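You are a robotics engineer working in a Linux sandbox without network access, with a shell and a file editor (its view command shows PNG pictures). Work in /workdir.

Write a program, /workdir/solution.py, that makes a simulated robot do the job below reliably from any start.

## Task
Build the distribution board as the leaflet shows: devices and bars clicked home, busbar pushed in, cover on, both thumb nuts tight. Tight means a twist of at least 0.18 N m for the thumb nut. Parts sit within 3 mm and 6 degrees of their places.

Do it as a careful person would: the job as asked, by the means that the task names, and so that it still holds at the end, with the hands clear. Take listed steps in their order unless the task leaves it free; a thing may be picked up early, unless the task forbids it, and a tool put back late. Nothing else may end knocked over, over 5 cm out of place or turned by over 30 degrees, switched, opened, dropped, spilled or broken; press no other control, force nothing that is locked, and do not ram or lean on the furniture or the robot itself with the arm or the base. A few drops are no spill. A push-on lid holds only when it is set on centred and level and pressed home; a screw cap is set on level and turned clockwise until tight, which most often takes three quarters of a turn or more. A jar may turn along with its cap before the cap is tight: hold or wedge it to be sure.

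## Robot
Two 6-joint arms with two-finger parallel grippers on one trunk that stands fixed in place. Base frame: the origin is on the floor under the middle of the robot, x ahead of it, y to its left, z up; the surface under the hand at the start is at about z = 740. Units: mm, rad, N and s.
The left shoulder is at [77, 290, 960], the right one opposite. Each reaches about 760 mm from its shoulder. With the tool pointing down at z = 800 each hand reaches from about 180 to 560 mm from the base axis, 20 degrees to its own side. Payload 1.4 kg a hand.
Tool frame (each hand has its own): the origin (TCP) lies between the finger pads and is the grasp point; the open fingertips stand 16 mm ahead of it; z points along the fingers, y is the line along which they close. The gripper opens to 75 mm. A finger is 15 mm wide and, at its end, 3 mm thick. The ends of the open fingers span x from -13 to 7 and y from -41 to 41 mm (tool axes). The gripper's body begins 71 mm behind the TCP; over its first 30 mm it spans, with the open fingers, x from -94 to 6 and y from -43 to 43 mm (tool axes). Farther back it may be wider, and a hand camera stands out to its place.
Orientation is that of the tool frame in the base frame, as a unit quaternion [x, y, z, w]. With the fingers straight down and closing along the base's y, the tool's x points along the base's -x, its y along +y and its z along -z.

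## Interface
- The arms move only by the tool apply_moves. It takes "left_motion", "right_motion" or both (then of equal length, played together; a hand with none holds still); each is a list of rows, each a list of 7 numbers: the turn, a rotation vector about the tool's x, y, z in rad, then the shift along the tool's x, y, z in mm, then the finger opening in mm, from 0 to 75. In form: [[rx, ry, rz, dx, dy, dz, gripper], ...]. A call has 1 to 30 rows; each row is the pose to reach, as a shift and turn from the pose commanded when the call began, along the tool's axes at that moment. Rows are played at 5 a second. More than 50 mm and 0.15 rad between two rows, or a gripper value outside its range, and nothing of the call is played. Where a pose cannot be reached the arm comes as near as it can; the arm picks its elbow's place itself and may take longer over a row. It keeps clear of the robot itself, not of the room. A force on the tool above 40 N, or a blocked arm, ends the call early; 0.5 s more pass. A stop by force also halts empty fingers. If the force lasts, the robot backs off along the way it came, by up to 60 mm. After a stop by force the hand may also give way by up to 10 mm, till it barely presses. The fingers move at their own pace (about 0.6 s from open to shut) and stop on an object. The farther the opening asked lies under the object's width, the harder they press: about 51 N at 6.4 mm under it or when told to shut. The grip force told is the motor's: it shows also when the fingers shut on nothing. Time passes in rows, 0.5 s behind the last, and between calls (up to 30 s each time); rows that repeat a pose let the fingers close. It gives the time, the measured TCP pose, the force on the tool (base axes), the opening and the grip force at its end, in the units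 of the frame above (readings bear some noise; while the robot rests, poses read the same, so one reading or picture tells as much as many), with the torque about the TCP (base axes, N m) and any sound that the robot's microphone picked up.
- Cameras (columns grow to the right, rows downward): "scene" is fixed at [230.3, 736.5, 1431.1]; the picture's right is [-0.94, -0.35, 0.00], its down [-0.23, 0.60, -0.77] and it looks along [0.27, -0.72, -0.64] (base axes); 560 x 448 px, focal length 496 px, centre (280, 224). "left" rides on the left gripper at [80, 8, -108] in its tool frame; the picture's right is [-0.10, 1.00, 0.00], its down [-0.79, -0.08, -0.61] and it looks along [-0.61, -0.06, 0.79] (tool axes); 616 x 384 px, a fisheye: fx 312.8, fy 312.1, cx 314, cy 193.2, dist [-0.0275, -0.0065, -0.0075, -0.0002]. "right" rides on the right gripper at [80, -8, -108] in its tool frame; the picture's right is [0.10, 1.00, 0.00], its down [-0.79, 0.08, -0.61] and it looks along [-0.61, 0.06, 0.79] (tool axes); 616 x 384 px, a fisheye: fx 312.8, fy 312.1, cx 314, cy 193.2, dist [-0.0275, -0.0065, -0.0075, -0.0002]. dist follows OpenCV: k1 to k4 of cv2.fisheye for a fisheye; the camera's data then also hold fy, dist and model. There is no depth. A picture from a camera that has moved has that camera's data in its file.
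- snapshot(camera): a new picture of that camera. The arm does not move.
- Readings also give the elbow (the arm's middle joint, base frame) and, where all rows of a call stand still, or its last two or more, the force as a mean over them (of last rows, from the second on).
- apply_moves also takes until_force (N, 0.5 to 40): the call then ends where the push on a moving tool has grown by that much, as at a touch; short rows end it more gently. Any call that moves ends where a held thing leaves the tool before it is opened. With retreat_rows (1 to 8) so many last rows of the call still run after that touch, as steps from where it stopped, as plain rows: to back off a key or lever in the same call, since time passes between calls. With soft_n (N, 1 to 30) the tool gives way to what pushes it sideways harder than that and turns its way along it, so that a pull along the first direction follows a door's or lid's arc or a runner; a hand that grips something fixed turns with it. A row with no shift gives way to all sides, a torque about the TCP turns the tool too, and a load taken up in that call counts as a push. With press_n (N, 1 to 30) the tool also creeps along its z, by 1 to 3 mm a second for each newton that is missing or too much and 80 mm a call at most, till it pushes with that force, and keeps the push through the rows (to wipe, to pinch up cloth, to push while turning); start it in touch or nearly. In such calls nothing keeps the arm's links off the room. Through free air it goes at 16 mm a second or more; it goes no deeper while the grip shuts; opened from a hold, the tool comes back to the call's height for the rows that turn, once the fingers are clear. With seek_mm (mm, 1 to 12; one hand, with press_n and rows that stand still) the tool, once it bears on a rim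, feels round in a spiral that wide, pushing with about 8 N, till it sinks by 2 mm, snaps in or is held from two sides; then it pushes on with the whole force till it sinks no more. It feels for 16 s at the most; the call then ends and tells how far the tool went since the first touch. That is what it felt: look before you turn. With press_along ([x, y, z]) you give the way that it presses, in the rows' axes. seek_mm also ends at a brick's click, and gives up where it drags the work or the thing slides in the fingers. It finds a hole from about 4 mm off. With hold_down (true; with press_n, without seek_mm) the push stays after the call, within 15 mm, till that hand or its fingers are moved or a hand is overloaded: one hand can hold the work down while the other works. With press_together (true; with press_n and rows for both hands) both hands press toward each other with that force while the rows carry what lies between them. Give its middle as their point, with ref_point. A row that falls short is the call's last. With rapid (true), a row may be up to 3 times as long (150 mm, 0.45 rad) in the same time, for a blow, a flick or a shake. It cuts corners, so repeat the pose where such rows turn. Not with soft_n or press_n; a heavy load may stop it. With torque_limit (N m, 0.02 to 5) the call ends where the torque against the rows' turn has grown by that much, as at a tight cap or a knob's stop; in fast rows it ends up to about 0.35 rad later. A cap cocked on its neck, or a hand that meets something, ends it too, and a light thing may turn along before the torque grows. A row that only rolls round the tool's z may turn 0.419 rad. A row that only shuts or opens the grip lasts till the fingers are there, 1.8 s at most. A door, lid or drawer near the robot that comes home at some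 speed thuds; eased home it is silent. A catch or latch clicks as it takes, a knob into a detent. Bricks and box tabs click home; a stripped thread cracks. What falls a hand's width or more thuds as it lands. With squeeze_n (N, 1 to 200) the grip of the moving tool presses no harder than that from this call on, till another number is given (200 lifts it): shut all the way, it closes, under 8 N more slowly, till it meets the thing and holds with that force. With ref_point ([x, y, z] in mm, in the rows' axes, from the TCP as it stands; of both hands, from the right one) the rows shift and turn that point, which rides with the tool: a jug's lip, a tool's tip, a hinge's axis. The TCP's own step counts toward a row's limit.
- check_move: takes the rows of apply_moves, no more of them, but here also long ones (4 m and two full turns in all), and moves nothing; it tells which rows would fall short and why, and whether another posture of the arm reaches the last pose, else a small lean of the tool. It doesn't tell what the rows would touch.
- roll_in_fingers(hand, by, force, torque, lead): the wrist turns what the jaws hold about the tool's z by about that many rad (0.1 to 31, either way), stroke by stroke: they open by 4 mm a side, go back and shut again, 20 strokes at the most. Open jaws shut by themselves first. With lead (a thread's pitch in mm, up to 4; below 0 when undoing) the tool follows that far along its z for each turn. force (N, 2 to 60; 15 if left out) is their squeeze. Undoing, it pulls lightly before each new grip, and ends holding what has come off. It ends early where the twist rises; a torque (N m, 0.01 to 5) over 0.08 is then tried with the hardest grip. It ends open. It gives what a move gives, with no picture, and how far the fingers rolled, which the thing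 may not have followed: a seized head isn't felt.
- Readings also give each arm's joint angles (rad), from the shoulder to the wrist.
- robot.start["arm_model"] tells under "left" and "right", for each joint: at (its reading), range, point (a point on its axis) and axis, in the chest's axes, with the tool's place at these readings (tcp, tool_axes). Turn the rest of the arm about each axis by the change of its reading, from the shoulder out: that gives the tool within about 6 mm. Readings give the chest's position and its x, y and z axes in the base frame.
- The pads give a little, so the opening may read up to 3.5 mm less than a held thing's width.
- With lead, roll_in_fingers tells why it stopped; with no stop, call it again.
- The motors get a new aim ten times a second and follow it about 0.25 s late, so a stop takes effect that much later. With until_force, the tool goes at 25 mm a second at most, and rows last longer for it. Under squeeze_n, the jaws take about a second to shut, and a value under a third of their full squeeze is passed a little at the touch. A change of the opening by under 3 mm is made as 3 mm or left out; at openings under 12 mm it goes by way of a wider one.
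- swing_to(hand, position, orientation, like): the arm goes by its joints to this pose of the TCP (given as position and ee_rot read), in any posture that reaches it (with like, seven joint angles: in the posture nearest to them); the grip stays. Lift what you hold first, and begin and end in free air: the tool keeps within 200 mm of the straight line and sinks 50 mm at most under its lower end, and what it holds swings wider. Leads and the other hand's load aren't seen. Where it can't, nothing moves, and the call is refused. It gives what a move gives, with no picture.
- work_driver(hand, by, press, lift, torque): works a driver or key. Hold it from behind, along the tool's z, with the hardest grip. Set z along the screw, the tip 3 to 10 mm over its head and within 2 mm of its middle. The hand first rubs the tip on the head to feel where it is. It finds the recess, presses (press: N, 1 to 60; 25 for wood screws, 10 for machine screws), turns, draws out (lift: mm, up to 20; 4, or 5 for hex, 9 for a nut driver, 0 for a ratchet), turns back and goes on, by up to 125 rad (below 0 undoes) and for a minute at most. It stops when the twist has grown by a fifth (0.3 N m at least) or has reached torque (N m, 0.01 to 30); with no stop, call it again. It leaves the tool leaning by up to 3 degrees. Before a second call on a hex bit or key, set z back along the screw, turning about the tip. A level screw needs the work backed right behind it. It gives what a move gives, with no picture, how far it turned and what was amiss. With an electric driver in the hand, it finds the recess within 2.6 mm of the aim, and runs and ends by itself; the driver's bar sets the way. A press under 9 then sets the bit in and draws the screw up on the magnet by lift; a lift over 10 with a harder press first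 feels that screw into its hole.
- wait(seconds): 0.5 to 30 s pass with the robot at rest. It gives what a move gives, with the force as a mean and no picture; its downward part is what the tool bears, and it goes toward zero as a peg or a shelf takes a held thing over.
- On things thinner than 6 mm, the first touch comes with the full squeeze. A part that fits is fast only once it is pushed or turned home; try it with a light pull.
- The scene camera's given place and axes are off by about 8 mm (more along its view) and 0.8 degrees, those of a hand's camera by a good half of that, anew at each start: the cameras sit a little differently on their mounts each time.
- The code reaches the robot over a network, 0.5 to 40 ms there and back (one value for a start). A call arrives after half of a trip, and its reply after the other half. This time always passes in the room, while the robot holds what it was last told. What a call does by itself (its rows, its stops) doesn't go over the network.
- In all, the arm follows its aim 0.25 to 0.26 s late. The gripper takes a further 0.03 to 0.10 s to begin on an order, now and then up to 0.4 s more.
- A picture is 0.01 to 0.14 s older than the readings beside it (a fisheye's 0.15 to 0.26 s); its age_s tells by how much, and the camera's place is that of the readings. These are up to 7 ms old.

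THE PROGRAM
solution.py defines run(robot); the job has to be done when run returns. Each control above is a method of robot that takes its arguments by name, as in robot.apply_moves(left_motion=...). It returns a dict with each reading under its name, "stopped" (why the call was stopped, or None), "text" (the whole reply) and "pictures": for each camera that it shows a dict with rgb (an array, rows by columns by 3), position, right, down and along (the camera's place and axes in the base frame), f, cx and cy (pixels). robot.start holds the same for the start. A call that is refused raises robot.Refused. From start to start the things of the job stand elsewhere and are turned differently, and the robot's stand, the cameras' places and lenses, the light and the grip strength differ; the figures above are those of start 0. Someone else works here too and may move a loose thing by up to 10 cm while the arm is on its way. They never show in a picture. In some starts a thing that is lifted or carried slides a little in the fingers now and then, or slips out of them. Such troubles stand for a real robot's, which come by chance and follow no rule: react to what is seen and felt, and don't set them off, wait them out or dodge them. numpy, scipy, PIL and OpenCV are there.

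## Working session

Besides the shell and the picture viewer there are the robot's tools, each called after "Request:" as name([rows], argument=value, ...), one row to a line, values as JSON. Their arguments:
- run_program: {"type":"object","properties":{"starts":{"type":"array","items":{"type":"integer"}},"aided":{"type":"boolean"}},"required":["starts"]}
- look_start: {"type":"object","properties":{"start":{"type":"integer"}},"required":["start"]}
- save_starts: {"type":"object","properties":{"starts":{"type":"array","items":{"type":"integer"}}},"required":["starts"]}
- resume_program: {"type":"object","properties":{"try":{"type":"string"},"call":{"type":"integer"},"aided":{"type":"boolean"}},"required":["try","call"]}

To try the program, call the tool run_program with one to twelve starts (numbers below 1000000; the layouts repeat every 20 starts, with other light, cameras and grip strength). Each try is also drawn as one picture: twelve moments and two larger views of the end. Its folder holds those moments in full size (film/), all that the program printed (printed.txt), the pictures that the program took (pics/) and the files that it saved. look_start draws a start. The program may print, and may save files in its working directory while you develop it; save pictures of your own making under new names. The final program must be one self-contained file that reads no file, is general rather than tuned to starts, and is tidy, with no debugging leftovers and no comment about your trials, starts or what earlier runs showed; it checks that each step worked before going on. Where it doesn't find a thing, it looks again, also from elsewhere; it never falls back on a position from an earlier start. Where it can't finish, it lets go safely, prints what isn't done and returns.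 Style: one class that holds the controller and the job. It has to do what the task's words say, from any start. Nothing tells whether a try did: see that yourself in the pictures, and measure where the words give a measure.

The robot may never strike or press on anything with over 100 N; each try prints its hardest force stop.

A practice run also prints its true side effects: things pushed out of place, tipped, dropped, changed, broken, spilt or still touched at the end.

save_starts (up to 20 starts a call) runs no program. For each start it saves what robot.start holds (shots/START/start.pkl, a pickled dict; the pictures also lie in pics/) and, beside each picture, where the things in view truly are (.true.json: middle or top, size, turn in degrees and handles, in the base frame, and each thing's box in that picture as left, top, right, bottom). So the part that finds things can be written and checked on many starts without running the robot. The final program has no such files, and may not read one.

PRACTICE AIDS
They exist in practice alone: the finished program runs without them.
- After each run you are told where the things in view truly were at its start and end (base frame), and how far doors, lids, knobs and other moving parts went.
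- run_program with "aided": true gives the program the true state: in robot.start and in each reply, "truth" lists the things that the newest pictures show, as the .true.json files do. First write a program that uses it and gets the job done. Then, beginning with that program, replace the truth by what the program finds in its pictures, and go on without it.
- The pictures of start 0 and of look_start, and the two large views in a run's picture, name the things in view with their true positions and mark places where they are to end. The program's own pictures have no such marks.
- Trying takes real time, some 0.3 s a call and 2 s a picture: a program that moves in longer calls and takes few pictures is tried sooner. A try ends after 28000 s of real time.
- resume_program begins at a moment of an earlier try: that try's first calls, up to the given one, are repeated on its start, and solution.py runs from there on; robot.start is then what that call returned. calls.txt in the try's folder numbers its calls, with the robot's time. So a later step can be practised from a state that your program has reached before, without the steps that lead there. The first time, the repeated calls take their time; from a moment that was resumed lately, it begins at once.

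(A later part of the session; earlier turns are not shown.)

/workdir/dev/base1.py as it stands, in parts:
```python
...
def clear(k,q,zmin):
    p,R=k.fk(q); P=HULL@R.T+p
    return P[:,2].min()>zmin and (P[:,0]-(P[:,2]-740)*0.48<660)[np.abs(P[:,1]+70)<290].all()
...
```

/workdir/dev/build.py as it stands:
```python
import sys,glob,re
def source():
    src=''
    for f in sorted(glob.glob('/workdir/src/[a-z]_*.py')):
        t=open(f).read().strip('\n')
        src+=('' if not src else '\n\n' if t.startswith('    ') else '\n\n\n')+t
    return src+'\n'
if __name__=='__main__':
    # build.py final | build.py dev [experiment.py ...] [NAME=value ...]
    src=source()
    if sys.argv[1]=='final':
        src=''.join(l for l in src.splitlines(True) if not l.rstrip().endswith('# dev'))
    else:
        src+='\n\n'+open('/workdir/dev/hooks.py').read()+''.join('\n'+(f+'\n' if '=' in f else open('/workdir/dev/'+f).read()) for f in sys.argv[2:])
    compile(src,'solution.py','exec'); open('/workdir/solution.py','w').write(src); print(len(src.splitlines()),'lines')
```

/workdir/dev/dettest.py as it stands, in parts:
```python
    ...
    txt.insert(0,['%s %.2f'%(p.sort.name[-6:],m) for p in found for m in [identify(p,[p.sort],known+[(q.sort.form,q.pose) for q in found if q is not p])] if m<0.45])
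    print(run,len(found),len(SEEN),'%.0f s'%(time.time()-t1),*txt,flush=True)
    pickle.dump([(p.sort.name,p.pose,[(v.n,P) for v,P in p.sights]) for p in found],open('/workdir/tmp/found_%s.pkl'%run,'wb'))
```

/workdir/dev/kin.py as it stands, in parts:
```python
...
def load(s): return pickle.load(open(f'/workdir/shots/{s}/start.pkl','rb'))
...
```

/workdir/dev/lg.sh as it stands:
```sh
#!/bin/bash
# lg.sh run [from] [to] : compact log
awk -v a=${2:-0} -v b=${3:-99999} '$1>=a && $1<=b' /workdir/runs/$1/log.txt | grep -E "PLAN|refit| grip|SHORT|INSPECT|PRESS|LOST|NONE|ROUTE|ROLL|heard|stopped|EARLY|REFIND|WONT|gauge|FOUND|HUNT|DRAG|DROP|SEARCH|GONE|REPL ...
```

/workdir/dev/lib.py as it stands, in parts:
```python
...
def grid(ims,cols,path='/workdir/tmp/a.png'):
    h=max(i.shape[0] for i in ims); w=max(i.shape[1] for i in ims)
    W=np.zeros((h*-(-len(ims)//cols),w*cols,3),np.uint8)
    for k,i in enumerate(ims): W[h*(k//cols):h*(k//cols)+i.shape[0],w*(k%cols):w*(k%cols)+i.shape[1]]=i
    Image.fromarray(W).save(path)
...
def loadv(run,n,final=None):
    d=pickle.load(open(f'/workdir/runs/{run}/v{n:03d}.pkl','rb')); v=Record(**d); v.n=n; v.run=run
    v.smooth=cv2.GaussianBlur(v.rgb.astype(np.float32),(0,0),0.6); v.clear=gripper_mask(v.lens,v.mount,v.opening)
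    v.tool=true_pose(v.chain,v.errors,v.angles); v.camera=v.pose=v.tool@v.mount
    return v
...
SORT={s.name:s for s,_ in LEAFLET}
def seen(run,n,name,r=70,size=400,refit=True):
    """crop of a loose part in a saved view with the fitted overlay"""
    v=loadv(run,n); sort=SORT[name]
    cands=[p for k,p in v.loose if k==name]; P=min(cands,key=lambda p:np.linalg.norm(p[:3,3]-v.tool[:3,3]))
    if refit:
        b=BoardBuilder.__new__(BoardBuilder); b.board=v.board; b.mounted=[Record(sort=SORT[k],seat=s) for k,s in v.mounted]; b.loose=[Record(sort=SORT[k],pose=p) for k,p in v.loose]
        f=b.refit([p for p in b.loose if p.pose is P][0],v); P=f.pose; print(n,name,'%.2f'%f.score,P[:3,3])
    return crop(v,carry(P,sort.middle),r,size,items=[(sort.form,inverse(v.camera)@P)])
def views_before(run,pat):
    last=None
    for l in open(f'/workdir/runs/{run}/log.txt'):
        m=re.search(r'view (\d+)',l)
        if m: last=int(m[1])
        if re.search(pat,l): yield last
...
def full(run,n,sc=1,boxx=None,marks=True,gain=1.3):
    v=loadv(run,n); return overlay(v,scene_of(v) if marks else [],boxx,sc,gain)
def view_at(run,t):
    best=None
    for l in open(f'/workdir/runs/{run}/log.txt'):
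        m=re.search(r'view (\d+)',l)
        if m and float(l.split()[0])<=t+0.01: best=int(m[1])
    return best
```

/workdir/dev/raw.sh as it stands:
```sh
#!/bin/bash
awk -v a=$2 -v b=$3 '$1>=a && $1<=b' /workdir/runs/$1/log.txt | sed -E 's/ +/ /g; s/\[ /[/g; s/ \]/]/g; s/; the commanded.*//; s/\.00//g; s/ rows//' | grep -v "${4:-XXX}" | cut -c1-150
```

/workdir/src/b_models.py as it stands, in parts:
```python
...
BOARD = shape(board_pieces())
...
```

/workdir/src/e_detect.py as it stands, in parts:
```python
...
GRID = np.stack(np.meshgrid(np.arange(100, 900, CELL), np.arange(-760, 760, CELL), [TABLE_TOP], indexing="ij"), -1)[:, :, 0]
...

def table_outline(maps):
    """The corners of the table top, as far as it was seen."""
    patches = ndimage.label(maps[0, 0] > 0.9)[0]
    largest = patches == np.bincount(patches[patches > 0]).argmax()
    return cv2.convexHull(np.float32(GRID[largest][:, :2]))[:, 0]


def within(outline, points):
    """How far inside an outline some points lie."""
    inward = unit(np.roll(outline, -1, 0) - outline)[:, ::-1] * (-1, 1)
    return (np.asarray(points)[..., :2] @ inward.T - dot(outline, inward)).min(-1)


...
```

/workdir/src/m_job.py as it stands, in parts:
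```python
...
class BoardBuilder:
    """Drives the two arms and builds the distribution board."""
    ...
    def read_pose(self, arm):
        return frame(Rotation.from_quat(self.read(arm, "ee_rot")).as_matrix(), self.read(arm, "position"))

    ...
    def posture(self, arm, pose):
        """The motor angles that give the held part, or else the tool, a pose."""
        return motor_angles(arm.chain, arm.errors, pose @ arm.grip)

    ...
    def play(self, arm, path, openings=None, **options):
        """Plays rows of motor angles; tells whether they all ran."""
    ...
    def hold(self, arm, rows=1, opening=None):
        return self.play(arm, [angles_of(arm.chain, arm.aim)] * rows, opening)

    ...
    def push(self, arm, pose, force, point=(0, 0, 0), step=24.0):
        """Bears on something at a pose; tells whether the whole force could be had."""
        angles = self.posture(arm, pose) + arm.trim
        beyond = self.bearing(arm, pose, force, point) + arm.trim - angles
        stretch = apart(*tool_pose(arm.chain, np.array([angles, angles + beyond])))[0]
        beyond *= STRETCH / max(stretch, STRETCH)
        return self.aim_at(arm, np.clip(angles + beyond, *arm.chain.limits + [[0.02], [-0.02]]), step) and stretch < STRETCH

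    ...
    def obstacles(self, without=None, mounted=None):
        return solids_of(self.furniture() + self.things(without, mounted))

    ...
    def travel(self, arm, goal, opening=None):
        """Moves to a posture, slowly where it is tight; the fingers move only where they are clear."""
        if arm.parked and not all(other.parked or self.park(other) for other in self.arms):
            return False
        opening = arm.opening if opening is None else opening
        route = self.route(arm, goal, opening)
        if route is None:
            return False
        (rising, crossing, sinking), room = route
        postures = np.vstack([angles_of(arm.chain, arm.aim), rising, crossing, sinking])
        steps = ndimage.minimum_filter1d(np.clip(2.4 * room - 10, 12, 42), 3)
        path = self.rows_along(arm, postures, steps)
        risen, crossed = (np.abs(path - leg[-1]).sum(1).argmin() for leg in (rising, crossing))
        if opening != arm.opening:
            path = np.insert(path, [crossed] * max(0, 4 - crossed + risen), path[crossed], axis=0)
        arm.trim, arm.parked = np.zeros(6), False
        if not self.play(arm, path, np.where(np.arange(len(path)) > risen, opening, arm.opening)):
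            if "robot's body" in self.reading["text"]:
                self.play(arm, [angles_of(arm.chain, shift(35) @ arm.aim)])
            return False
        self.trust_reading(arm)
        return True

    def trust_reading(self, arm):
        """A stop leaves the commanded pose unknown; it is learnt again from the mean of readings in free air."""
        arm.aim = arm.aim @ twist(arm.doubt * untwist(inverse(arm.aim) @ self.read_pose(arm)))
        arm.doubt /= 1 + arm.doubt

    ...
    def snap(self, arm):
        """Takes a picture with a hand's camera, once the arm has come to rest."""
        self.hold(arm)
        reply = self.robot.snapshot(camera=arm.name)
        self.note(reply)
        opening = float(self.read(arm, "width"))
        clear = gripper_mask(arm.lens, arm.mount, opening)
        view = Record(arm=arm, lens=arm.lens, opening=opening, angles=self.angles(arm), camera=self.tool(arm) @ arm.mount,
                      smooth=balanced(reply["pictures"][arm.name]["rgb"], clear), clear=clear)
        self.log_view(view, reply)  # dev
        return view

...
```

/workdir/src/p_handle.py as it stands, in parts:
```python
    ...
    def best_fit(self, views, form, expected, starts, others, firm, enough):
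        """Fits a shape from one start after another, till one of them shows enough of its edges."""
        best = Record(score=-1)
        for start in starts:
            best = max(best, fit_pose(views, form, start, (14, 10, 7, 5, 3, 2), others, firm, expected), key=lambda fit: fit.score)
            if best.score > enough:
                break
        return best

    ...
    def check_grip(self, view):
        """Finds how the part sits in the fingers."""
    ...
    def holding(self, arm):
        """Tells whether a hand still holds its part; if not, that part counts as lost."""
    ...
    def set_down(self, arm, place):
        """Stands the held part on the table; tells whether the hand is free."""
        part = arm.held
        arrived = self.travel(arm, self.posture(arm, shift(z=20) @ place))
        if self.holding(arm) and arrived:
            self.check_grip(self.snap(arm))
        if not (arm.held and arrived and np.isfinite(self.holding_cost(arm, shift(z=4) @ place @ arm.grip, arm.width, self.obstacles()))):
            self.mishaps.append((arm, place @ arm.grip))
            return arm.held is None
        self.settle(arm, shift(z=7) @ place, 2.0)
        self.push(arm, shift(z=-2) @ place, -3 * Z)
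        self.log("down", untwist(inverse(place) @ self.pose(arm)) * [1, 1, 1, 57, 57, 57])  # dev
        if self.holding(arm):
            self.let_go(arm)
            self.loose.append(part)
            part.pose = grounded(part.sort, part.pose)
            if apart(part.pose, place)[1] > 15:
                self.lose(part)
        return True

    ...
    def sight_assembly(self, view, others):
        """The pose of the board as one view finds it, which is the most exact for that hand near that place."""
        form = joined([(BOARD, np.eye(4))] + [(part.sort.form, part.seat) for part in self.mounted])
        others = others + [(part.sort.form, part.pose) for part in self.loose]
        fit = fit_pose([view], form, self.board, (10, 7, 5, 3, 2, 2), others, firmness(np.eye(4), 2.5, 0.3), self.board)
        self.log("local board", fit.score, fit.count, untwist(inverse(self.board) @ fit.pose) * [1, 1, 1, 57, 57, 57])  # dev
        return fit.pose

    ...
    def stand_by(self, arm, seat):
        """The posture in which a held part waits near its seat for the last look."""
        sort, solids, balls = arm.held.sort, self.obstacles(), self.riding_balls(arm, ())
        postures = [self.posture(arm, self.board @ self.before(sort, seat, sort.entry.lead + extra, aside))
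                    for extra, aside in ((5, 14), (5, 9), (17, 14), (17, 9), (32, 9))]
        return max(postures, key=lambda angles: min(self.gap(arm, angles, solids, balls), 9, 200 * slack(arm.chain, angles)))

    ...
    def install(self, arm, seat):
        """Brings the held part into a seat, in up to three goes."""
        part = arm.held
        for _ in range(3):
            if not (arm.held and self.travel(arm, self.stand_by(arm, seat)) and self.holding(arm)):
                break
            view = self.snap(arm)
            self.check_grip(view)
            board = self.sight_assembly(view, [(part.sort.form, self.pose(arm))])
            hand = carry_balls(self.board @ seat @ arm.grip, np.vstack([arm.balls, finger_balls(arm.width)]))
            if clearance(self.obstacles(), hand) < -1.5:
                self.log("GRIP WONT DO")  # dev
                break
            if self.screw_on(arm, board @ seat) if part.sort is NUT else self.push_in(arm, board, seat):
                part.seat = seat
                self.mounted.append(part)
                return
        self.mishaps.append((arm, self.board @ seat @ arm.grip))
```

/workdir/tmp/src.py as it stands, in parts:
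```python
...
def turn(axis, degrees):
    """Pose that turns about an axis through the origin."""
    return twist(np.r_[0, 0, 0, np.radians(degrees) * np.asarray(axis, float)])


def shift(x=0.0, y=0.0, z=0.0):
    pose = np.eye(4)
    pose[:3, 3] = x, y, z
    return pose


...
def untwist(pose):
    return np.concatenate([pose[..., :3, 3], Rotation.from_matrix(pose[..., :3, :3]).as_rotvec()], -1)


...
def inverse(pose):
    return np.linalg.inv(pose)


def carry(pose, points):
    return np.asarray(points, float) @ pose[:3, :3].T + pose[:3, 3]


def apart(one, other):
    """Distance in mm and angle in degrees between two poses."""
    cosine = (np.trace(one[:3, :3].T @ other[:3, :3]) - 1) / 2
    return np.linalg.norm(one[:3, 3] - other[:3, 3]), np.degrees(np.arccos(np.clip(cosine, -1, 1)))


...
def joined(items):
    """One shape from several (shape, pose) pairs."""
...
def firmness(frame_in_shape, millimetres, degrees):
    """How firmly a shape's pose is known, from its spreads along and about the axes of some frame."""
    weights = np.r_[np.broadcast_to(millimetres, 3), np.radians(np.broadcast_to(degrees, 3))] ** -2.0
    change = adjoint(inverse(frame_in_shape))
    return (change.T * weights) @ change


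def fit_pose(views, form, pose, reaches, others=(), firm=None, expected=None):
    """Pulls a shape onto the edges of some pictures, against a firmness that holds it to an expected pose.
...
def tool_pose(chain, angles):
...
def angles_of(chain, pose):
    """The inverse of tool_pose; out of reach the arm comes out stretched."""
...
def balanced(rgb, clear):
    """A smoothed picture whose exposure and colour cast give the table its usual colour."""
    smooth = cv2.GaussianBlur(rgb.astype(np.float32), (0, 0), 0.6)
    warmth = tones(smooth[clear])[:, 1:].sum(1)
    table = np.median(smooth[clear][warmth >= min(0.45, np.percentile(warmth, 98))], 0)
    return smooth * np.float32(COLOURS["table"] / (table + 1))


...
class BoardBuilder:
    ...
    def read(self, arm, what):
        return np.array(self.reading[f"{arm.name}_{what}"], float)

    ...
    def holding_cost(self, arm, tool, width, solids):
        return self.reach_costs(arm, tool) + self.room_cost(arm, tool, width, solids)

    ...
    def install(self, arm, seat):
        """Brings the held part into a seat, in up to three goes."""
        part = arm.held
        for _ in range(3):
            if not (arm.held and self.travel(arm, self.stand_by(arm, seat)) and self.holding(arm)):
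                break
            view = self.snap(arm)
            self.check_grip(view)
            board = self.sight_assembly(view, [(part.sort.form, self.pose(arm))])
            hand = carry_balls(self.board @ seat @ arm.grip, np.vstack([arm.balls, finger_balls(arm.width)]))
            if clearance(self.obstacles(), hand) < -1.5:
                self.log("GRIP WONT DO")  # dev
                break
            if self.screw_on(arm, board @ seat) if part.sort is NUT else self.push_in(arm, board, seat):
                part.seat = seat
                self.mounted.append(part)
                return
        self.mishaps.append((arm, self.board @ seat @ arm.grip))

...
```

View /workdir/tmp/a.png

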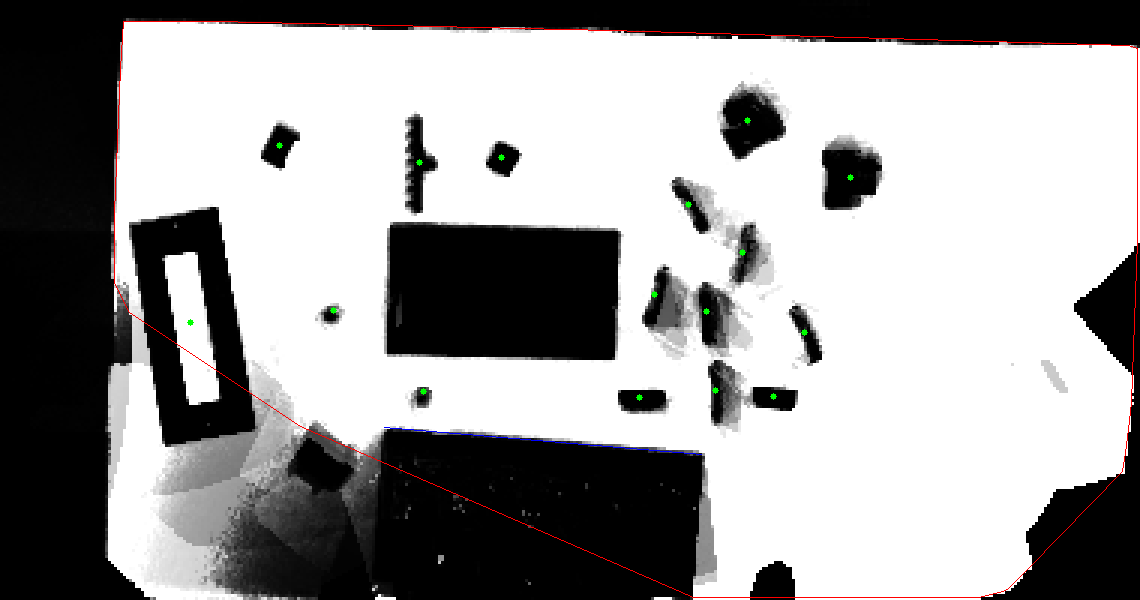

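```bash
cd /workdir; python - <<'E'
p='src/e_detect.py'; s=open(p).read()
a=s.index("def table_outline"); b=s.index("def within")
s=s[:a]+'''def table_outline(maps):
    """The corners of the smallest rectangle round the table top, as far as it was seen."""
    patches = ndimage.label(maps[0, 0] > 0.9)[0]
    points = GRID[patches == np.bincount(patches[patches > 0]).argmax()]
    yaw = min(np.arange(-8, 8, 0.5), key=lambda degrees: np.ptp(carry(turn(Z, -degrees), points), axis=0)[:2].prod())
    (near, right, _), (far, left, _) = np.percentile(carry(turn(Z, -yaw), points), (0, 100), 0)
    return carry(turn(Z, yaw), [(near, right, 0), (far, right, 0), (far, left, 0), (near, left, 0)])[:, :2]


'''+s[b:]
open(p,'w').write(s)
E
sed -i 's/print(run,len(found),len(SEEN),/print(run,out.round().astype(int).ravel().tolist(),len(found),len(SEEN),/' dev/dettest2.py
export OMP_NUM_THREADS=1; (python dev/dettest2.py 032_start232 032_start220 031_start211 032_start225 032_start231 031_start207 031_start203 031_start200 > /tmp/o1 2>&1 &  python dev/dettest.py 0 1 2 3 4 5 6 7 8 9 10 > /tmp/o2 2>&1; wait); cat /tmp/o1 /tmp/o2 | cut -c1-200; for r in 220 231 225; do echo == $r; sh dev/lg.sh 032_start$r | grep -E "NONE|LOST|DRAG|HUNT|GONE|SEARCH|ROUTE|BLOCK|WONT|EARLY|pop|REPLAN|force" | cut -c1-110; done
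```

```text
032_start232 [166, -638, 936, -611, 888, 783, 117, 756] 17 18 13 s min col 0.46
032_start220 [136, -592, 896, -592, 896, 756, 136, 756] 17 17 13 s min col 0.35
031_start211 [196, -600, 896, -600, 896, 756, 196, 756] 17 17 14 s min col 0.23 
  arrester cartridge     [ 456. -329.] g 252 col 0.23 edges 0.63 n8 OK
032_start225 [123, -601, 875, -621, 911, 743, 159, 763] 17 17 14 s min col 0.32
032_start231 [200, -600, 896, -600, 896, 756, 200, 756] 17 17 14 s min col 0.40
031_start207 [131, -505, 896, -518, 918, 747, 153, 761] 17 34 17 s min col 0.40
031_start203 [162, -594, 915, -581, 891, 769, 138, 756] 17 19 15 s min col 0.39
031_start200 [136, -592, 896, -592, 896, 756, 136, 756] 17 18 15 s min col 0.37
030_start101 17 18 15 s ['socket 0.28']
029_start102 17 18 14 s ['socket 0.07', 'tridge 0.31'] 
  end stop               [386. -43.] g 847 col 0.59 edges 0.39 n8 OK
029_start103 17 19 17 s ['socket 0.23']
029_start104 17 32 17 s ['socket 0.28']
030_start105 17 17 13 s ['socket 0.27']
030_start106 17 17 14 s ['socket 0.22']
030_start108 17 34 19 s ['socket 0.10']
030_start109 17 17 15 s ['socket 0.43']
030_start112 17 19 16 s ['socket 0.08']
030_start114 17 17 16 s ['switch 0.27', 'socket 0.06']
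030_start116 17 18 16 s ['socket 0.01'] 
  black breaker          [ 146. -234.] g 3075 col 0.78 edges 0.24 n3 ?? end stop 140 108 REJECT
== 220
157.1 EARLY busbar
178.0 LOST busbar 0.0 16
181.2 SEARCH 0 ['busbar']
195.8 HUNT busbar [663.82 100.64 828.56] [(np.float64(0.68), np.float64(0.88)), (np.float64(0.52), np.float64(
1066.2 LOST busbar 0.0 16
1069.5 SEARCH 0 ['busbar']
1086.5 SEARCH 1 ['busbar']
1133.6 HUNT busbar [539.75 91.57 850.79] [(np.float64(0.34), np.float64(0.35)), (np.float64(0.27), np.float64(
1133.6 EARLY busbar
1133.6 DRAG busbar left [592.33 26.72 748.38] [10.42 59.09 0.] [0.3 -0.17 -0.94]
1159.1 SEARCH 0 ['busbar']
== 231
154.7 EARLY cover
154.7 DRAG cover right [658.87 -494.64 751.25] [-131.56 47.88 0.] [0.37 -0.21 -0.91]
173.4 SEARCH 0 ['cover']
185.8 EARLY busbar
343.9 LOST neutral bar 0.0 56
347.2 SEARCH 0 ['neutral bar']
461.4 LOST neutral bar 0.0 56
464.8 SEARCH 0 ['neutral bar']
475.0 HUNT neutral bar [481.4 498.99 773.3] [(np.float64(0.06), np.float64(-0.41)), (np.float64(0.0), np.float
475.0 SEARCH 1 ['neutral bar']
1226.4 LOST arrester socket 0.0 44
1229.6 SEARCH 0 ['arrester socket']
1413.8 LOST arrester cartridge 0.0 34
1417.2 SEARCH 0 ['arrester cartridge']
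== 225
151.6 EARLY arrester socket
216.1 LOST blue br 0.0 17.60
219.3 SEARCH 0 ['blue br']
481.8 LOST earth bar 0.0 14
485.0 SEARCH 0 ['earth bar']
499.0 GONE arrester socket [600.02 -339.46 748.8]
566.0 #421 r 1 err [-3.2 -2.5 10.5] F [1.3 -0.1 0.3] stopped in row 1 (right hand): the force on the tool pass
730.3 LOST RCD 0.0 44.60
733.7 SEARCH 0 ['RCD']
962.5 BLOCKED PICK
1286.3 LOST busbar 0.0 16
1289.5 SEARCH 0 ['busbar']
```

```bash
cd /workdir; sh dev/raw.sh 032_start225 540 572 "servo" | tail -24; echo; sh dev/raw.sh 032_start225 945 965 | cut -c1-130| tail -22
```

```text
548.4 refit earth bar 0.46 0.12 164.50 [-0.72 -0.96 0.8] 1.43
548.4 aim 2.80 6.20 2.47
549.7 #407 r 2 [496.1 -342.8 786.2] err [-1.1 0.7 2.2] F [0.6 0.4 -0.3] w 65.70 g 0 
550.4 #408 r 1 [495. -343.1 783.5] err [-2.9 0.9 1.] F [0.1 -0.2 1.8] w 65.70 g 0.10 
551.2 #409 r 1 [497.8 -342.8 784.6] err [-1.6 1.5 1.7] F [-0.8 0.5 -0.1] w 65.70 g 0.10 
552.1 #410 r 2 [502.3 -353.5 775.2] err [-3.8 -0.4 1.6] F [0.1 0.2 0.4] w 65.70 g 0.10 
552.9 #411 r 1 [508.5 -355.1 770.1] err [-3.1 1.6 1.6] F [-1.2 0.5 0.1] w 65.70 g 0.20 
553.6 #412 r 1 [508.4 -357. 770.5] err [-3.2 0.7 2.] F [0.1 1. 0.7] w 65.70 g 0 
555.2 #413 r 2 [508.6 -356.6 770.5] err [-3. 1.1 2.] F [0.1 -0.2 0.9] w 54.70 g 60 
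556.2 #414 r 2 [508.6 -356.6 770.5] err [-3. 1.1 2.] F [0.3 0.1 0.1] w 54.70 g 59.80 
557.1 #415 r 2 [506.7 -357.5 783.7] err [-5.3 0.1 -3.] F [-0.2 0.2 -1.6] w 54.70 g 59.80 
562.5 #416 r 24 [373.6 -398.2 780.5] err [-1.1 0.3 3.4] F [0.2 0.5 1.] w 54.70 g 59.80 
563.2 #417 r 1 [373.8 -397.7 780.6] err [-0.8 0.7 3.2] F [0.6 -0.2 -0.5] w 54.70 g 60.20 
563.2 #418 view 77 right
563.2 grip 0.60 90 [1.57 -0. -4.64 -0.17 1.96 0.27]
564.1 #419 r 1 [372. -397.1 770.2] err [-2.8 -0.6 2.] F [-1. -0.5 -0.1] w 54.70 g 59.80 
565.0 #420 r 1 [372.9 -396.1 768.6] err [-3.8 -0.1 1.8] F [-1.3 -0.6 1.5] w 54.70 g 59.40 
566.0 #421 r 1 [374.6 -394.1 758.] err [-3.2 -2.5 10.5] F [1.3 -0.1 0.3] w 54.70 g 59.50 stopped in row 1 (right hand): the force on the tool passed i
566.0 down [-1.15 2.48 -3.45 1.06 -0.11 -0.45]
566.7 #422 r 1 [374.5 -394.4 757.7] err [-1.7 -0.4 0.6] F [-0.2 0.7 0.9] w 54.70 g 59.40 
567.8 #423 r 2 [374.8 -394.1 757.6] err [-1.4 -0.1 0.5] F [0. -0.3 -0.1] w 65.70 g 0.10 
569.2 #424 r 4 [384.4 -366.7 787.5] err [-2.8 -1.4 -1.6] F [1.2 -0.6 -2.] w 65.70 g 0 
569.2 CHECKPOINT step 424
569.2 PLAN earth bar right 2.02 w 14 lean 5 5 skew 0 at [360. -417. 751.] seat real 606 cpu 93

949.1 CHECKPOINT step 763
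949.1 PLAN blue breaker right 8.804369 w 17.60 lean 55 35 skew 0 at [183. 112. 778.] [280. -500. 740.] real 935 cpu 110
953.4 #764 r 14 [234.9 145.3 847.4] err [10.9 18.4 -4.4] F [-0.2 0.6 -0.1] w 0 g 45.70 
954.1 #765 r 1 [234.6 145.4 847.7] err [9.7 17. -3.8] F [-0.9 0. -0.6] w 0 g 45.90 
954.1 #766 view 110 right
954.1 refit blue breaker 0.58 0.72 102 [-2.56 0.94 -0.28] 0.45
958.3 #767 r 18 [214.7 81.4 823.2] err [0.9 0. 5.2] F [0. -0.5 0.3] w 27.90 g 0 
959.1 #768 r 1 [214.3 81.8 823.] err [0.4 0.4 4.6] F [0.4 0.3 -0.7] w 27.90 g 0 
959.1 #769 view 111 right
959.1 refit blue breaker 0.64 0.32 145 [1.08 -2.12 -0.36] 0.21
959.1 aim 1.09 1.07 2.20
960.1 #770 r 2 [203.6 93.5 810.6] err [1.5 -1. 5.2] F [0.6 0.1 0.] w 27.90 g 0 
960.1 servo [1.34 -0.92 5.23] [0.12 -0.13 0.1]
960.8 #771 r 1 [202.6 94.6 807.] err [1.5 -0.6 5.2] F [-0.2 0.2 0.] w 27.90 g 0.10 
960.8 servo [0.44 0.1 1.56] [0.07 -0.13 0.01]
961.7 #772 r 2 [194.9 103.4 798.7] err [2.3 -0.9 5.2] F [0.2 0.2 0.2] w 27.90 g 0.10 
961.7 servo [0.78 -0.35 0.48] [0.09 0.09 0.09]
962.5 #773 r 1 [191. 106.4 795.7] err [3.7 -3.2 6.6] F [-0.3 -1.2 1.1] w 27.90 g 0.10 right hand out of reach, approached as far a
962.5 BLOCKED PICK
963.8 #774 r 4 [210.4 78.3 807.3] err [-3.3 -2.2 -4.8] F [-0.4 0.9 -2.] w 27.90 g 0.10 
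963.8 CHECKPOINT step 774
963.8 PLAN blue breaker left 9.359132 w 17.60 lean 30 60 skew 0 at [182. 110. 778.] [340. -300. 740.] real 947 cpu 110
```

```bash
cd /workdir; for r in 232 220 231 225; do echo == $r; grep -E "local board" runs/032_start$r/log.txt | sed 's/[][]//g' | awk '{printf "%s:%.2f(%.0f %.0f %.0f) ", int($1),$4,$6,$7,$8}'; echo; done; sh dev/lg.sh 032_start232 900 1000
```

```text
== 232
679:0.66(-0 5 3) 695:0.59(0 7 4) 704:0.59(-1 3 2) 762:0.48(-0 3 4) 777:0.51(-0 2 3) 782:0.59(2 3 2) 844:0.68(0 3 2) 861:0.72(1 3 1) 881:0.64(1 2 1) 902:0.60(-1 1 0) 921:0.61(1 2 1) 938:0.63(-1 1 0) 947:0.65(0 2 2) 961:0.65(-0 2 2) 983:0.60(1 2 2) 1001:0.64(1 2 1) 1020:0.55(-1 1 2) 1034:0.58(1 1 2) 1049:0.57(-1 1 2) 1065:0.60(1 2 2) 1118:0.66(1 2 2) 1133:0.64(0 1 2) 1177:0.62(1 2 2) 1192:0.63(1 2 2) 
== 220
280:0.58(2 1 2) 296:0.59(0 0 2) 302:0.67(-0 -0 2) 416:0.65(0 0 1) 434:0.70(1 1 1) 443:0.63(-0 0 1) 515:0.62(-2 0 0) 533:0.61(0 -1 0) 585:0.69(-0 1 1) 603:0.71(0 1 1) 653:0.61(0 1 1) 672:0.64(-0 1 1) 692:0.59(-1 2 1) 709:0.62(-1 2 1) 731:0.63(-1 1 1) 748:0.65(-0 1 2) 773:0.59(1 2 2) 790:0.61(-1 2 1) 799:0.67(-0 -0 1) 815:0.67(0 0 1) 841:0.68(-1 1 1) 857:0.69(-0 1 1) 877:0.64(-0 0 1) 891:0.64(-0 1 1) 909:0.46(-2 1 2) 927:0.48(0 2 2) 971:0.45(-2 1 2) 987:0.40(0 2 2) 1031:0.69(1 2 2) 1044:0.66(2 1 2) 1197:0.48(-1 0 2) 1214:0.46(1 -1 2) 1253:0.44(0 2 -0) 1270:0.50(1 2 1) 1317:0.54(-0 -0 -0) 1554:0.48(-0 -1 0) 
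== 231
586:0.55(1 -1 1) 603:0.53(-0 -1 1) 609:0.62(2 1 1) 696:0.53(2 -1 1) 715:0.57(0 -1 1) 719:0.68(1 -0 -0) 774:0.63(-2 1 1) 793:0.63(-1 -1 0) 839:0.58(-1 0 0) 857:0.60(2 1 0) 904:0.66(-1 -0 1) 921:0.65(1 1 1) 944:0.62(-0 0 1) 959:0.62(2 1 1) 1006:0.61(1 1 1) 1027:0.62(2 2 1) 1081:0.62(-1 0 1) 1099:0.65(1 1 1) 1125:0.46(0 1 0) 1145:0.49(2 2 -0) 1164:0.65(-1 -0 1) 1182:0.62(1 1 1) 1308:0.65(-1 0 1) 1325:0.67(1 1 1) 1377:0.61(-1 -1 1) 1394:0.58(-1 0 2) 1484:0.59(3 2 0) 1501:0.59(1 1 0) 1518:0.56(1 1 0) 1533:0.49(3 1 0) 1557:0.51(-0 -1 2) 1571:0.53(2 -2 2) 1593:0.48(2 0 1) 1611:0.56(0 -1 1) 1639:0.49(-0 0 -1) 1964:0.45(2 1 2) 
== 225
369:0.56(-1 0 0) 386:0.60(-1 -0 1) 392:0.60(-2 1 1) 586:0.62(-1 4 1) 604:0.65(-1 8 2) 607:0.58(-2 3 1) 664:0.58(-1 -2 1) 682:0.60(0 -2 1) 812:0.49(1 0 1) 831:0.56(-1 2 1) 849:0.58(1 0 1) 867:0.56(-1 2 1) 891:0.57(1 0 1) 908:0.56(-1 1 1) 931:0.61(-0 0 0) 949:0.62(-0 0 1) 1011:0.64(-1 -0 0) 1027:0.65(0 1 1) 1048:0.57(-0 1 0) 1066:0.60(-0 1 1) 1127:0.62(0 2 0) 1142:0.62(1 1 0) 1172:0.67(-1 1 1) 1191:0.65(2 2 1) 1212:0.45(-0 1 1) 1229:0.45(1 1 1) 1251:0.62(1 1 0) 1265:0.64(2 1 1) 1331:0.45(2 0 0) 1346:0.47(0 -1 1) 1362:0.61(0 0 0) 1379:0.61(1 1 0) 1435:0.51(0 1 0) 1693:0.19(2 -6 2) 1772:0.52(2 0 0) 
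902.8 INSPECT RCD 0.57 108 [0.21 -0.36 0.14 -0.17 -0.43 -0.31]
902.8 PLAN yellow br left 3.86 w 44.60 lean 40 40 skew 0 at [432. 286. 778.] seat
906.7 refit yellow br 0.72 0.42 208.50 [-2.33 0.17 0.71] 0.15
909.8 refit yellow br 0.65 -0.12 249 [1.76 -0.38 -0.28] 0.21
921.0 grip 0.61 152 [1.71 0.12 -1.78 0.03 -1.57 0.13]
930.1 SHORT -0.61
935.0 SHORT 0.87 False
938.9 INSPECT yellow br 0.73 88 [0.59 -0.04 1.41 0.01 -0.32 -0.63]
938.9 PRESS 0.55 ('right', array([0.08, 0.04, -1.]))
957.4 #688 r 1 err [85. 54.8 108.1] F [2.3 1. 3.2] stopped in row 1 (right hand): the arm was blocked (hand on something outside)
959.4 PRESS 0.55 ('right', array([0.08, 0.04, -1.]))
968.4 #701 r 1 err [83.4 54.7 107.4] F [2.2 1. 2.8] stopped in row 1 (right hand): the arm was blocked (hand on something outside)
970.4 PLAN yellow br right 1.49 w 44.60 lean 9.68 10 skew 0 at [502. -91. 789.] seat
973.1 refit yellow br 0.67 0.24 116.50 [2.77 0.21 1.94] 1.50
983.5 grip 0.55 159.50 [-1.74 -0.19 0.2 -0.67 0.53 0.]
994.8 SHORT 0.18
996.2 #734 r 1 err [33.8 25.3 53.1] F [-0.5 0.1 16.1] heard: snap
997.3 SHORT 0.01 True
```

```bash
cd /workdir; for r in 031_start207 032_start220 032_start231 032_start225; do echo == $r; grep -B3 " LOST " runs/$r/log.txt | grep -E "LOST|rows" | sed -E 's/ +/ /g; s/err \[[^]]*\] F \[[^]]*\]//; s/; the commanded.*//' | cut -c1-170 | awk '/LOST/{print p2; print p; print "    " $0} {p2=p; p=$0}'; done | cut -c1-150
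```

```text
== 031_start207
177.0 #129 l 2 rows [642.7 109.4 760. ]  w 14.80 g 49.60 
182.1 #130 l 22 rows [267.8 505.2 775.3]  w 0.00 g 38.60 stopped in row 22 (left hand): the held thing left the tool
    182.1 LOST busbar 0.0 16
530.8 #406 r 12 rows [ 486.5 -294.8 811.9]  w 0.00 g 30.40 stopped in row 5 (right hand): the held thing left the tool
532.0 #407 r 2 rows [ 528.5 -269.8 790.6]  w 0.00 g 31.20 
    532.0 LOST earth bar 0.0 56.00
1262.9 #1074 r 2 rows [ 497.1 -156.7 773.2]  w 24.80 g 50.50 
1264.2 #1075 r 24 rows [ 475.1 -136.2 851.4]  w 0.00 g 34.40 stopped in row 5 (right hand): the held thing left the tool
    1264.2 LOST thumb nut 0.0 25.30
1323.9 #1124 r 24 rows [278.9 -60.7 851.7]  w 24.50 g 49.80 
1324.9 #1125 r 2 rows [279. -59.8 780.8]  w 0.00 g 38.40 stopped in row 2 (right hand): the held thing left the tool
    1324.9 LOST thumb nut 0.0 25.30
== 032_start220
176.1 #125 l 2 rows [608.7 -11.6 773.6]  w 14.90 g 51.40 
178.0 #126 l 16 rows [645.4 87.6 848.9]  w 0.00 g 39.50 stopped in row 5 (left hand): the held thing left the tool
    178.0 LOST busbar 0.0 16
1064.6 #889 l 2 rows [618.3 3.4 775.9]  w 14.90 g 50.70 
1066.2 #890 l 14 rows [551.4 71.6 863.4]  w 0.00 g 39.20 stopped in row 6 (left hand): the held thing left the tool
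    1066.2 LOST busbar 0.0 16
== 032_start231
338.9 #237 r 17 rows [ 417.4 -252.5 887.1]  w 0.00 g 39.10 stopped in row 4 (right hand): the held thing left the tool
343.9 #238 r 19 rows [ 392.9 -252.9 780.3]  w 0.00 g 39.60 
    343.9 LOST neutral bar 0.0 56.00
457.7 #319 l 22 rows [500.1 385.9 883.6]  w 0.00 g 40.80 heard: thud | stopped in row 9 (left hand): the held thing left the tool
461.4 #320 l 14 rows [471.4 490.4 780. ]  w 0.00 g 40.70 
    461.4 LOST neutral bar 0.0 56.00
1220.9 #978 r 24 rows [316.6 -31.5 930.5]  w 0.00 g 43.10 stopped in row 6 (right hand): the held thing left the tool
1226.4 #979 r 23 rows [296.8 -5. 826. ]  w 0.00 g 42.90 
    1226.4 LOST arrester socket 0.0 44.00
1411.2 #1142 r 22 rows [ 478. -266. 876.5]  w 0.00 g 42.70 heard: thud | stopped in row 9 (right hand): the held thing left the tool
1413.8 #1143 r 7 rows [ 506.2 -304.5 777.5]  w 0.00 g 42.90 
    1413.8 LOST arrester cartridge 0.0 34.00
== 032_start225
214.1 #148 l 2 rows [489. 126.9 785.8]  w 17.10 g 60.30 
216.1 #149 l 10 rows [309.5 47.6 869.3]  w 0.00 g 45.90 heard: thud | stopped in row 8 (left hand): the held thing left the tool
    216.1 LOST blue breaker 0.0 17.60
480.1 #355 r 14 rows [ 509.1 -269. 859. ]  w 0.00 g 45.80 heard: thud | stopped in row 8 (right hand): the held thing left the tool
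481.8 #356 r 4 rows [ 519.7 -374.1 783.8]  w 0.00 g 46.00 
    481.8 LOST earth bar 0.0 14.00
729.0 #563 r 24 rows [ 373.2 -275.7 911. ]  w 0.00 g 45.60 stopped in row 4 (right hand): the held thing left the tool
730.3 #564 r 3 rows [ 358.4 -285.6 829.5]  w 0.00 g 45.90 
    730.3 LOST earth leakage breaker 0.0 44.60
1283.5 #1054 l 17 rows [ 363.8 -134.3 834.4]  w 0.00 g 46.20 stopped in row 9 (left hand): the held thing left the tool
1286.3 #1055 l 10 rows [ 295.6 -131. 779.7]  w 0.00 g 45.90 
    1286.3 LOST busbar 0.0 16
```

```bash
cd /workdir; sh dev/lg.sh 032_start225 1675 1790 | grep -v "NUT step" | head -20; cat > /tmp/t.py <<'E'
exec(open('/workdir/dev/lib.py').read())
run='032_start225'
grid([full(run,view_at(run,1694)),full(run,view_at(run,1773))],2)
E
python /tmp/t.py
```

```text
1682.5 refit thumb nut 0.54 0.35 53.50 [2.48 1.65 -0.3] 1.50
1693.8 grip 0.45 36.50 [-0.08 0. 2.44 0.03 6.03 0.]
1699.5 NUT top 10.83 [1.58 1.]
1772.4 grip 0.52 38 [2.19 -0.06 -3.81 0.03 -3.4 -0.01]
1777.0 NUT top 10.74 [1.56 0.97]
1787.2 NUT ends 85 -95
```

View /workdir/tmp/a.png

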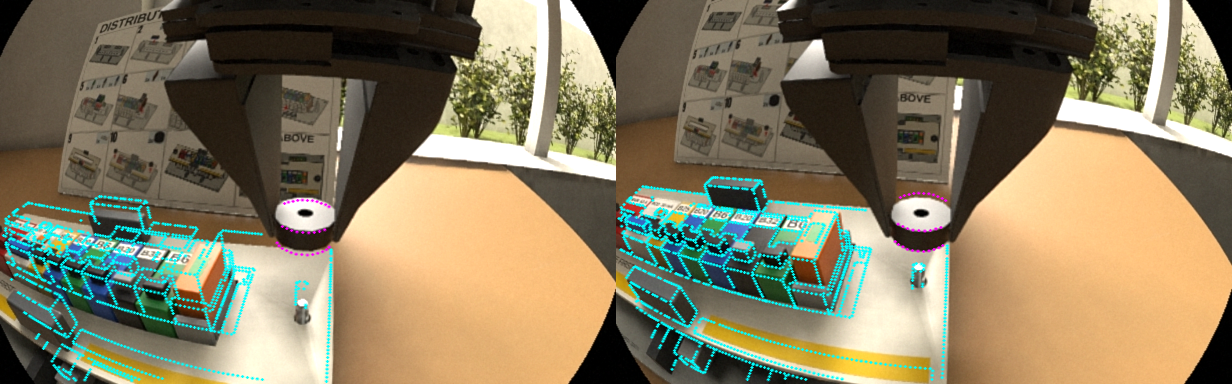

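```bash
cd /workdir; cat > dev/resid.py <<'E'
exec(open('/workdir/dev/lib.py').read())
out={}
for run in sys.argv[2:]:
    rows=[]
    for n in sorted(set(views_before(run,'local board'))):
        v=loadv(run,n); v.smooth=balanced(v.rgb,v.clear)
        form=joined([(BOARD,np.eye(4))]+[(SORT[k].form,s) for k,s in v.mounted]); others=[(SORT[k].form,p) for k,p in v.loose]
        if v.held: others.append((SORT[v.held].form,v.tool@inverse(v.grip)))
        best=Record(score=0)
        for st in ((0,0),(2,0),(-2,0),(0,2),(0,-2)):
            start=v.camera@turn(X,st[0])@turn(Y,st[1])@inverse(v.camera)@v.board
            f=fit_pose([v],form,start,(14,10,7,5,3,2,2),others,firmness(np.eye(4),10,3),v.board)
            if f.score>best.score: best=f
            if best.score>0.5: break
        tool=v.board@inverse(best.pose)@v.tool
        d=angles_of(v.chain,tool)-angles_of(v.chain,v.tool)
        rows.append(dict(n=n,t=v.clock,hand=v.hand,score=best.score,angles=v.angles,d=d,shift=(tool-v.tool)[:3,3],rot=untwist(tool@inverse(v.tool))[3:],errors=v.errors,held=v.held,tool=v.tool,true=tool,chain=v.chain))
    out[run]=rows
pickle.dump(out,open(sys.argv[1],'wb'))
E
export OMP_NUM_THREADS=1; (python dev/resid.py tmp/r1.pkl 032_start232 032_start220 031_start203 & python dev/resid.py tmp/r2.pkl 032_start225 032_start231 031_start207; wait); cat > /tmp/t.py <<'E'
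exec(open('/workdir/dev/lib.py').read())
D={**pickle.load(open('tmp/r1.pkl','rb')),**pickle.load(open('tmp/r2.pkl','rb'))}
for run,rows in D.items():
    print(run,len(rows),'median shift',np.median([np.linalg.norm(r['shift']) for r in rows]).round(1))
    for r in rows:
        if np.linalg.norm(r['shift'])>3.5:
            a=r['angles']; side=np.cos(a[0])*Y-np.sin(a[0])*X
            print('  ',int(r['t']),r['hand'][0],'%.2f'%r['score'],'shift',r['shift'].round(1),'pitchrot %.1f'%np.degrees(r['rot']@side),np.degrees(r['rot']).round(1),'slope %.0f sway %.0f roll %.0f'%(np.degrees(a[1:4].sum()),np.degrees(a[4]),np.degrees(a[5])),r['held'])
E
python /tmp/t.py
```

```text
032_start232 24 median shift 2.5
   679 r 0.69 shift [-3.9 -0.8 -4.8] pitchrot 1.2 [-0.   1.2 -0.2] slope 178 sway 22 roll 102 neutral bar
   695 r 0.60 shift [-5.8  0.4 -5.2] pitchrot 1.3 [-0.1  1.3  0. ] slope 180 sway 22 roll 101 None
   704 r 0.56 shift [-1.7 -1.7 -3.4] pitchrot 0.6 [ 0.1  0.7 -0.2] slope 175 sway -5 roll -106 None
   762 r 0.48 shift [-3.  -0.6 -3.2] pitchrot -0.1 [-0.2 -0.2 -0.2] slope 170 sway -6 roll 11 earth bar
   777 r 0.44 shift [-2.4  0.  -3. ] pitchrot -0.1 [-0.3 -0.2 -0.3] slope 170 sway -5 roll 11 None
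   782 r 0.56 shift [-2.2  2.  -3. ] pitchrot 0.6 [-0.3  0.6 -0. ] slope 180 sway -2 roll 98 None
032_start220 36 median shift 1.8
031_start203 39 median shift 1.6
032_start225 35 median shift 1.6
   586 r 0.63 shift [-3.9 -0.8 -1.4] pitchrot 0.5 [0.  0.5 0.1] slope 172 sway 4 roll -64 earth bar
   604 r 0.63 shift [-7.3 -0.7 -2.8] pitchrot 0.5 [-0.1  0.5  0.2] slope 173 sway 4 roll -64 None
   607 r 0.56 shift [-3.1 -2.  -2. ] pitchrot 0.4 [ 0.4  0.6 -0.2] slope 175 sway 0 roll -95 None
   1693 r 0.56 shift [4.6 1.9 4.8] pitchrot -0.8 [ 0.2 -0.7 -0.7] slope 149 sway -5 roll 15 thumb nut
032_start231 36 median shift 1.5
031_start207 34 median shift 1.8
   609 r 0.57 shift [0.1 3.8 0.3] pitchrot 0.4 [-0.1  0.3  0.4] slope 163 sway 30 roll -62 None
   985 r 0.39 shift [1.1 3.1 1.3] pitchrot 0.4 [-0.4  0.4  0.7] slope 156 sway 67 roll -66 None
   1065 r 0.48 shift [-0.1  3.5  2.3] pitchrot 0.1 [-0.5 -0.   0.4] slope 159 sway 55 roll -67 end stop
   1082 r 0.44 shift [0.3 3.4 1.6] pitchrot 0.1 [-0.2  0.1  0.4] slope 166 sway 55 roll -74 None
```

```bash
cd /workdir; sh dev/raw.sh 032_start225 1686 1700 | cut -c1-140 | head -12; python - <<'E'
p='src/p_handle.py'; s=open(p).read()
s=s.replace('''        fit = fit_pose([view], form, self.board, (10, 7, 5, 3, 2, 2), others, firmness(np.eye(4), 2.5, 0.3), self.board)
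''','''        starts = [shift(*view.camera[:3, :2] @ step) @ self.board for step in itertools.product((0, -6, 6), repeat=2)]
        fit = self.best_fit([view], form, self.board, starts, others, firmness(np.eye(4), 2.5, 0.3), 0.4)
''')
s=s.replace("(14, 10, 7, 5, 3, 2), others, firm, expected)","(14, 10, 7, 5, 3, 2, 2), others, firm, expected)")
s=s.replace('''        arrived = self.travel(arm, self.posture(arm, shift(z=20) @ place))
        if self.holding(arm) and arrived:
            self.check_grip(self.snap(arm))
        if not (arm.held and arrived and np.isfinite(self.holding_cost(arm, shift(z=4) @ place @ arm.grip, arm.width, self.obstacles()))):
''','''        arrived = self.travel(arm, self.posture(arm, shift(z=20) @ place))
        if arrived:
            self.check_grip(self.snap(arm))
        if not (arrived and np.isfinite(self.holding_cost(arm, shift(z=4) @ place @ arm.grip, arm.width, self.obstacles()))):
''')
s=s.replace("self.push(arm, shift(z=-2) @ place, -3 * Z)","self.push(arm, shift(z=-2) @ place, -3 * Z, step=4.0)")
s=s.replace("if not (arm.held and self.travel(arm, self.stand_by(arm, seat)) and self.holding(arm)):","if not (self.holding(arm) and self.travel(arm, self.stand_by(arm, seat))):")
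open(p,'w').write(s)
p='src/m_job.py'; s=open(p).read()
s=s.replace('''        if not self.play(arm, path, np.where(np.arange(len(path)) > risen, opening, arm.opening)):
            if "robot's body" in self.reading["text"]:
                self.play(arm, [angles_of(arm.chain, shift(35) @ arm.aim)])
            return False
        self.trust_reading(arm)
        return True
''','''        arrived = self.play(arm, path, np.where(np.arange(len(path)) > risen, opening, arm.opening))
        if arrived:
            self.trust_reading(arm)
        elif "robot's body" in self.reading["text"]:
            self.play(arm, [angles_of(arm.chain, shift(35) @ arm.aim)])
        return (arm.held is None or self.holding(arm)) and arrived
''').replace('''        """Moves to a posture, slowly where it is tight; the fingers move only where they are clear."""
''','''        """Moves to a posture, slowly where it is tight; the fingers move only where they are clear.
        Tells whether the hand got there, with all that it held."""
''')
open(p,'w').write(s)
E
```

```text
1686.0 #1314 r 1 [624. -178. 787.1] err [2.8 -1.6 4.] F [-4.3 -0.6 0.1] w 35 g 0 
1686.0 servo [-0.49 0.75 0.05] [-0.4 0.14 -0.08]
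1687.0 #1315 r 2 [629.4 -174.5 775.] err [3. -1.1 4.4] F [-3.2 0.3 0.4] w 35 g 0.20 
1687.0 servo [0.01 0.72 0.42] [-0.29 -0.19 -0.14]
1687.7 #1316 r 1 [631.8 -172.4 767.8] err [2.6 -0.5 4.7] F [-1.3 -0.3 -0.6] w 35 g 0 
1687.7 servo [-0.39 0.76 0.43] [-0.01 -0.05 -0.45]
1688.8 #1317 r 2 [632.1 -172.4 767.9] err [2.9 -0.5 4.8] F [-1. -1.1 0.9] w 24.30 g 60.40 
1689.8 #1318 r 2 [632.1 -172.4 768.] err [2.9 -0.5 4.9] F [-0.6 0.1 -0.3] w 24.30 g 59.80 
1690.7 #1319 r 2 [628. -172.8 775.7] err [-1.6 -1. -5.7] F [-0.3 -0.1 -1.1] w 24.30 g 60.20 
1693.0 #1320 r 9 [496. -205.5 860.6] err [4.8 -0.8 6.5] F [0.6 -0.3 1.2] w 24.10 g 60.10 
1693.8 #1321 r 1 [497.9 -205. 862.8] err [6.5 -0.3 8.5] F [0.3 -0.2 -0.1] w 24.10 g 60.30 
1693.8 #1322 view 156 right
```

```bash
cd /workdir; python - <<'E'
p='src/m_job.py'; s=open(p).read()
s=s.replace('''        self.hold(arm)
        reply = self.robot.snapshot(camera=arm.name)
''','''        for _ in range(3):
            before = self.read_pose(arm)
            if self.hold(arm) and apart(before, self.read_pose(arm))[0] < 1.2:
                break
        reply = self.robot.snapshot(camera=arm.name)
''')
open(p,'w').write(s)
E
cat > dev/drops.py <<'E'
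# deliberate drops, to practise recovery
DROP_P=0.45; OVER_P=0.6
_rng=[None]; _play=BoardBuilder.play; _travel=BoardBuilder.travel; _dropped={}
def _tr(self,arm,goal,opening=None):
    self._carry=True
    try: return _travel(self,arm,goal,opening)
    finally: self._carry=False
def _pl(self,arm,path,openings=None,**o):
    if _rng[0] is None: _rng[0]=np.random.default_rng(int(abs(self.robot.start['left_position'][0]*1000+self.robot.start['pictures']['left']['rgb'].sum())))
    rng=_rng[0]
    if getattr(self,'_carry',0) and arm.held and len(path)>5:
        self._carry=False; key=len(self.mounted)
        if not _dropped.get(key) and rng.random()<DROP_P:
            _dropped[key]=1
            B=carry(inverse(self.board),tool_pose(arm.chain,np.array(path))[:,:3,3]); over=np.flatnonzero((abs(B[:,0])<170)&(abs(B[:,1])<100)&(np.arange(len(B))>2))
            k=rng.choice(over[:6]) if len(over) and rng.random()<OVER_P else rng.integers(4,min(10,len(path)))
            self.log('DROP',arm.held.sort.name,B[k].round())
            _play(self,arm,path[:k+1],[0]*(k-1)+[min(arm.width+14,75)]*2); _play(self,arm,[path[k]]*3,0)
            return False
    return _play(self,arm,path,openings,**o)
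BoardBuilder.travel=_tr; BoardBuilder.play=_pl
E
python dev/build.py dev drops.py LIMIT=4200
```

```text
2292 lines
```

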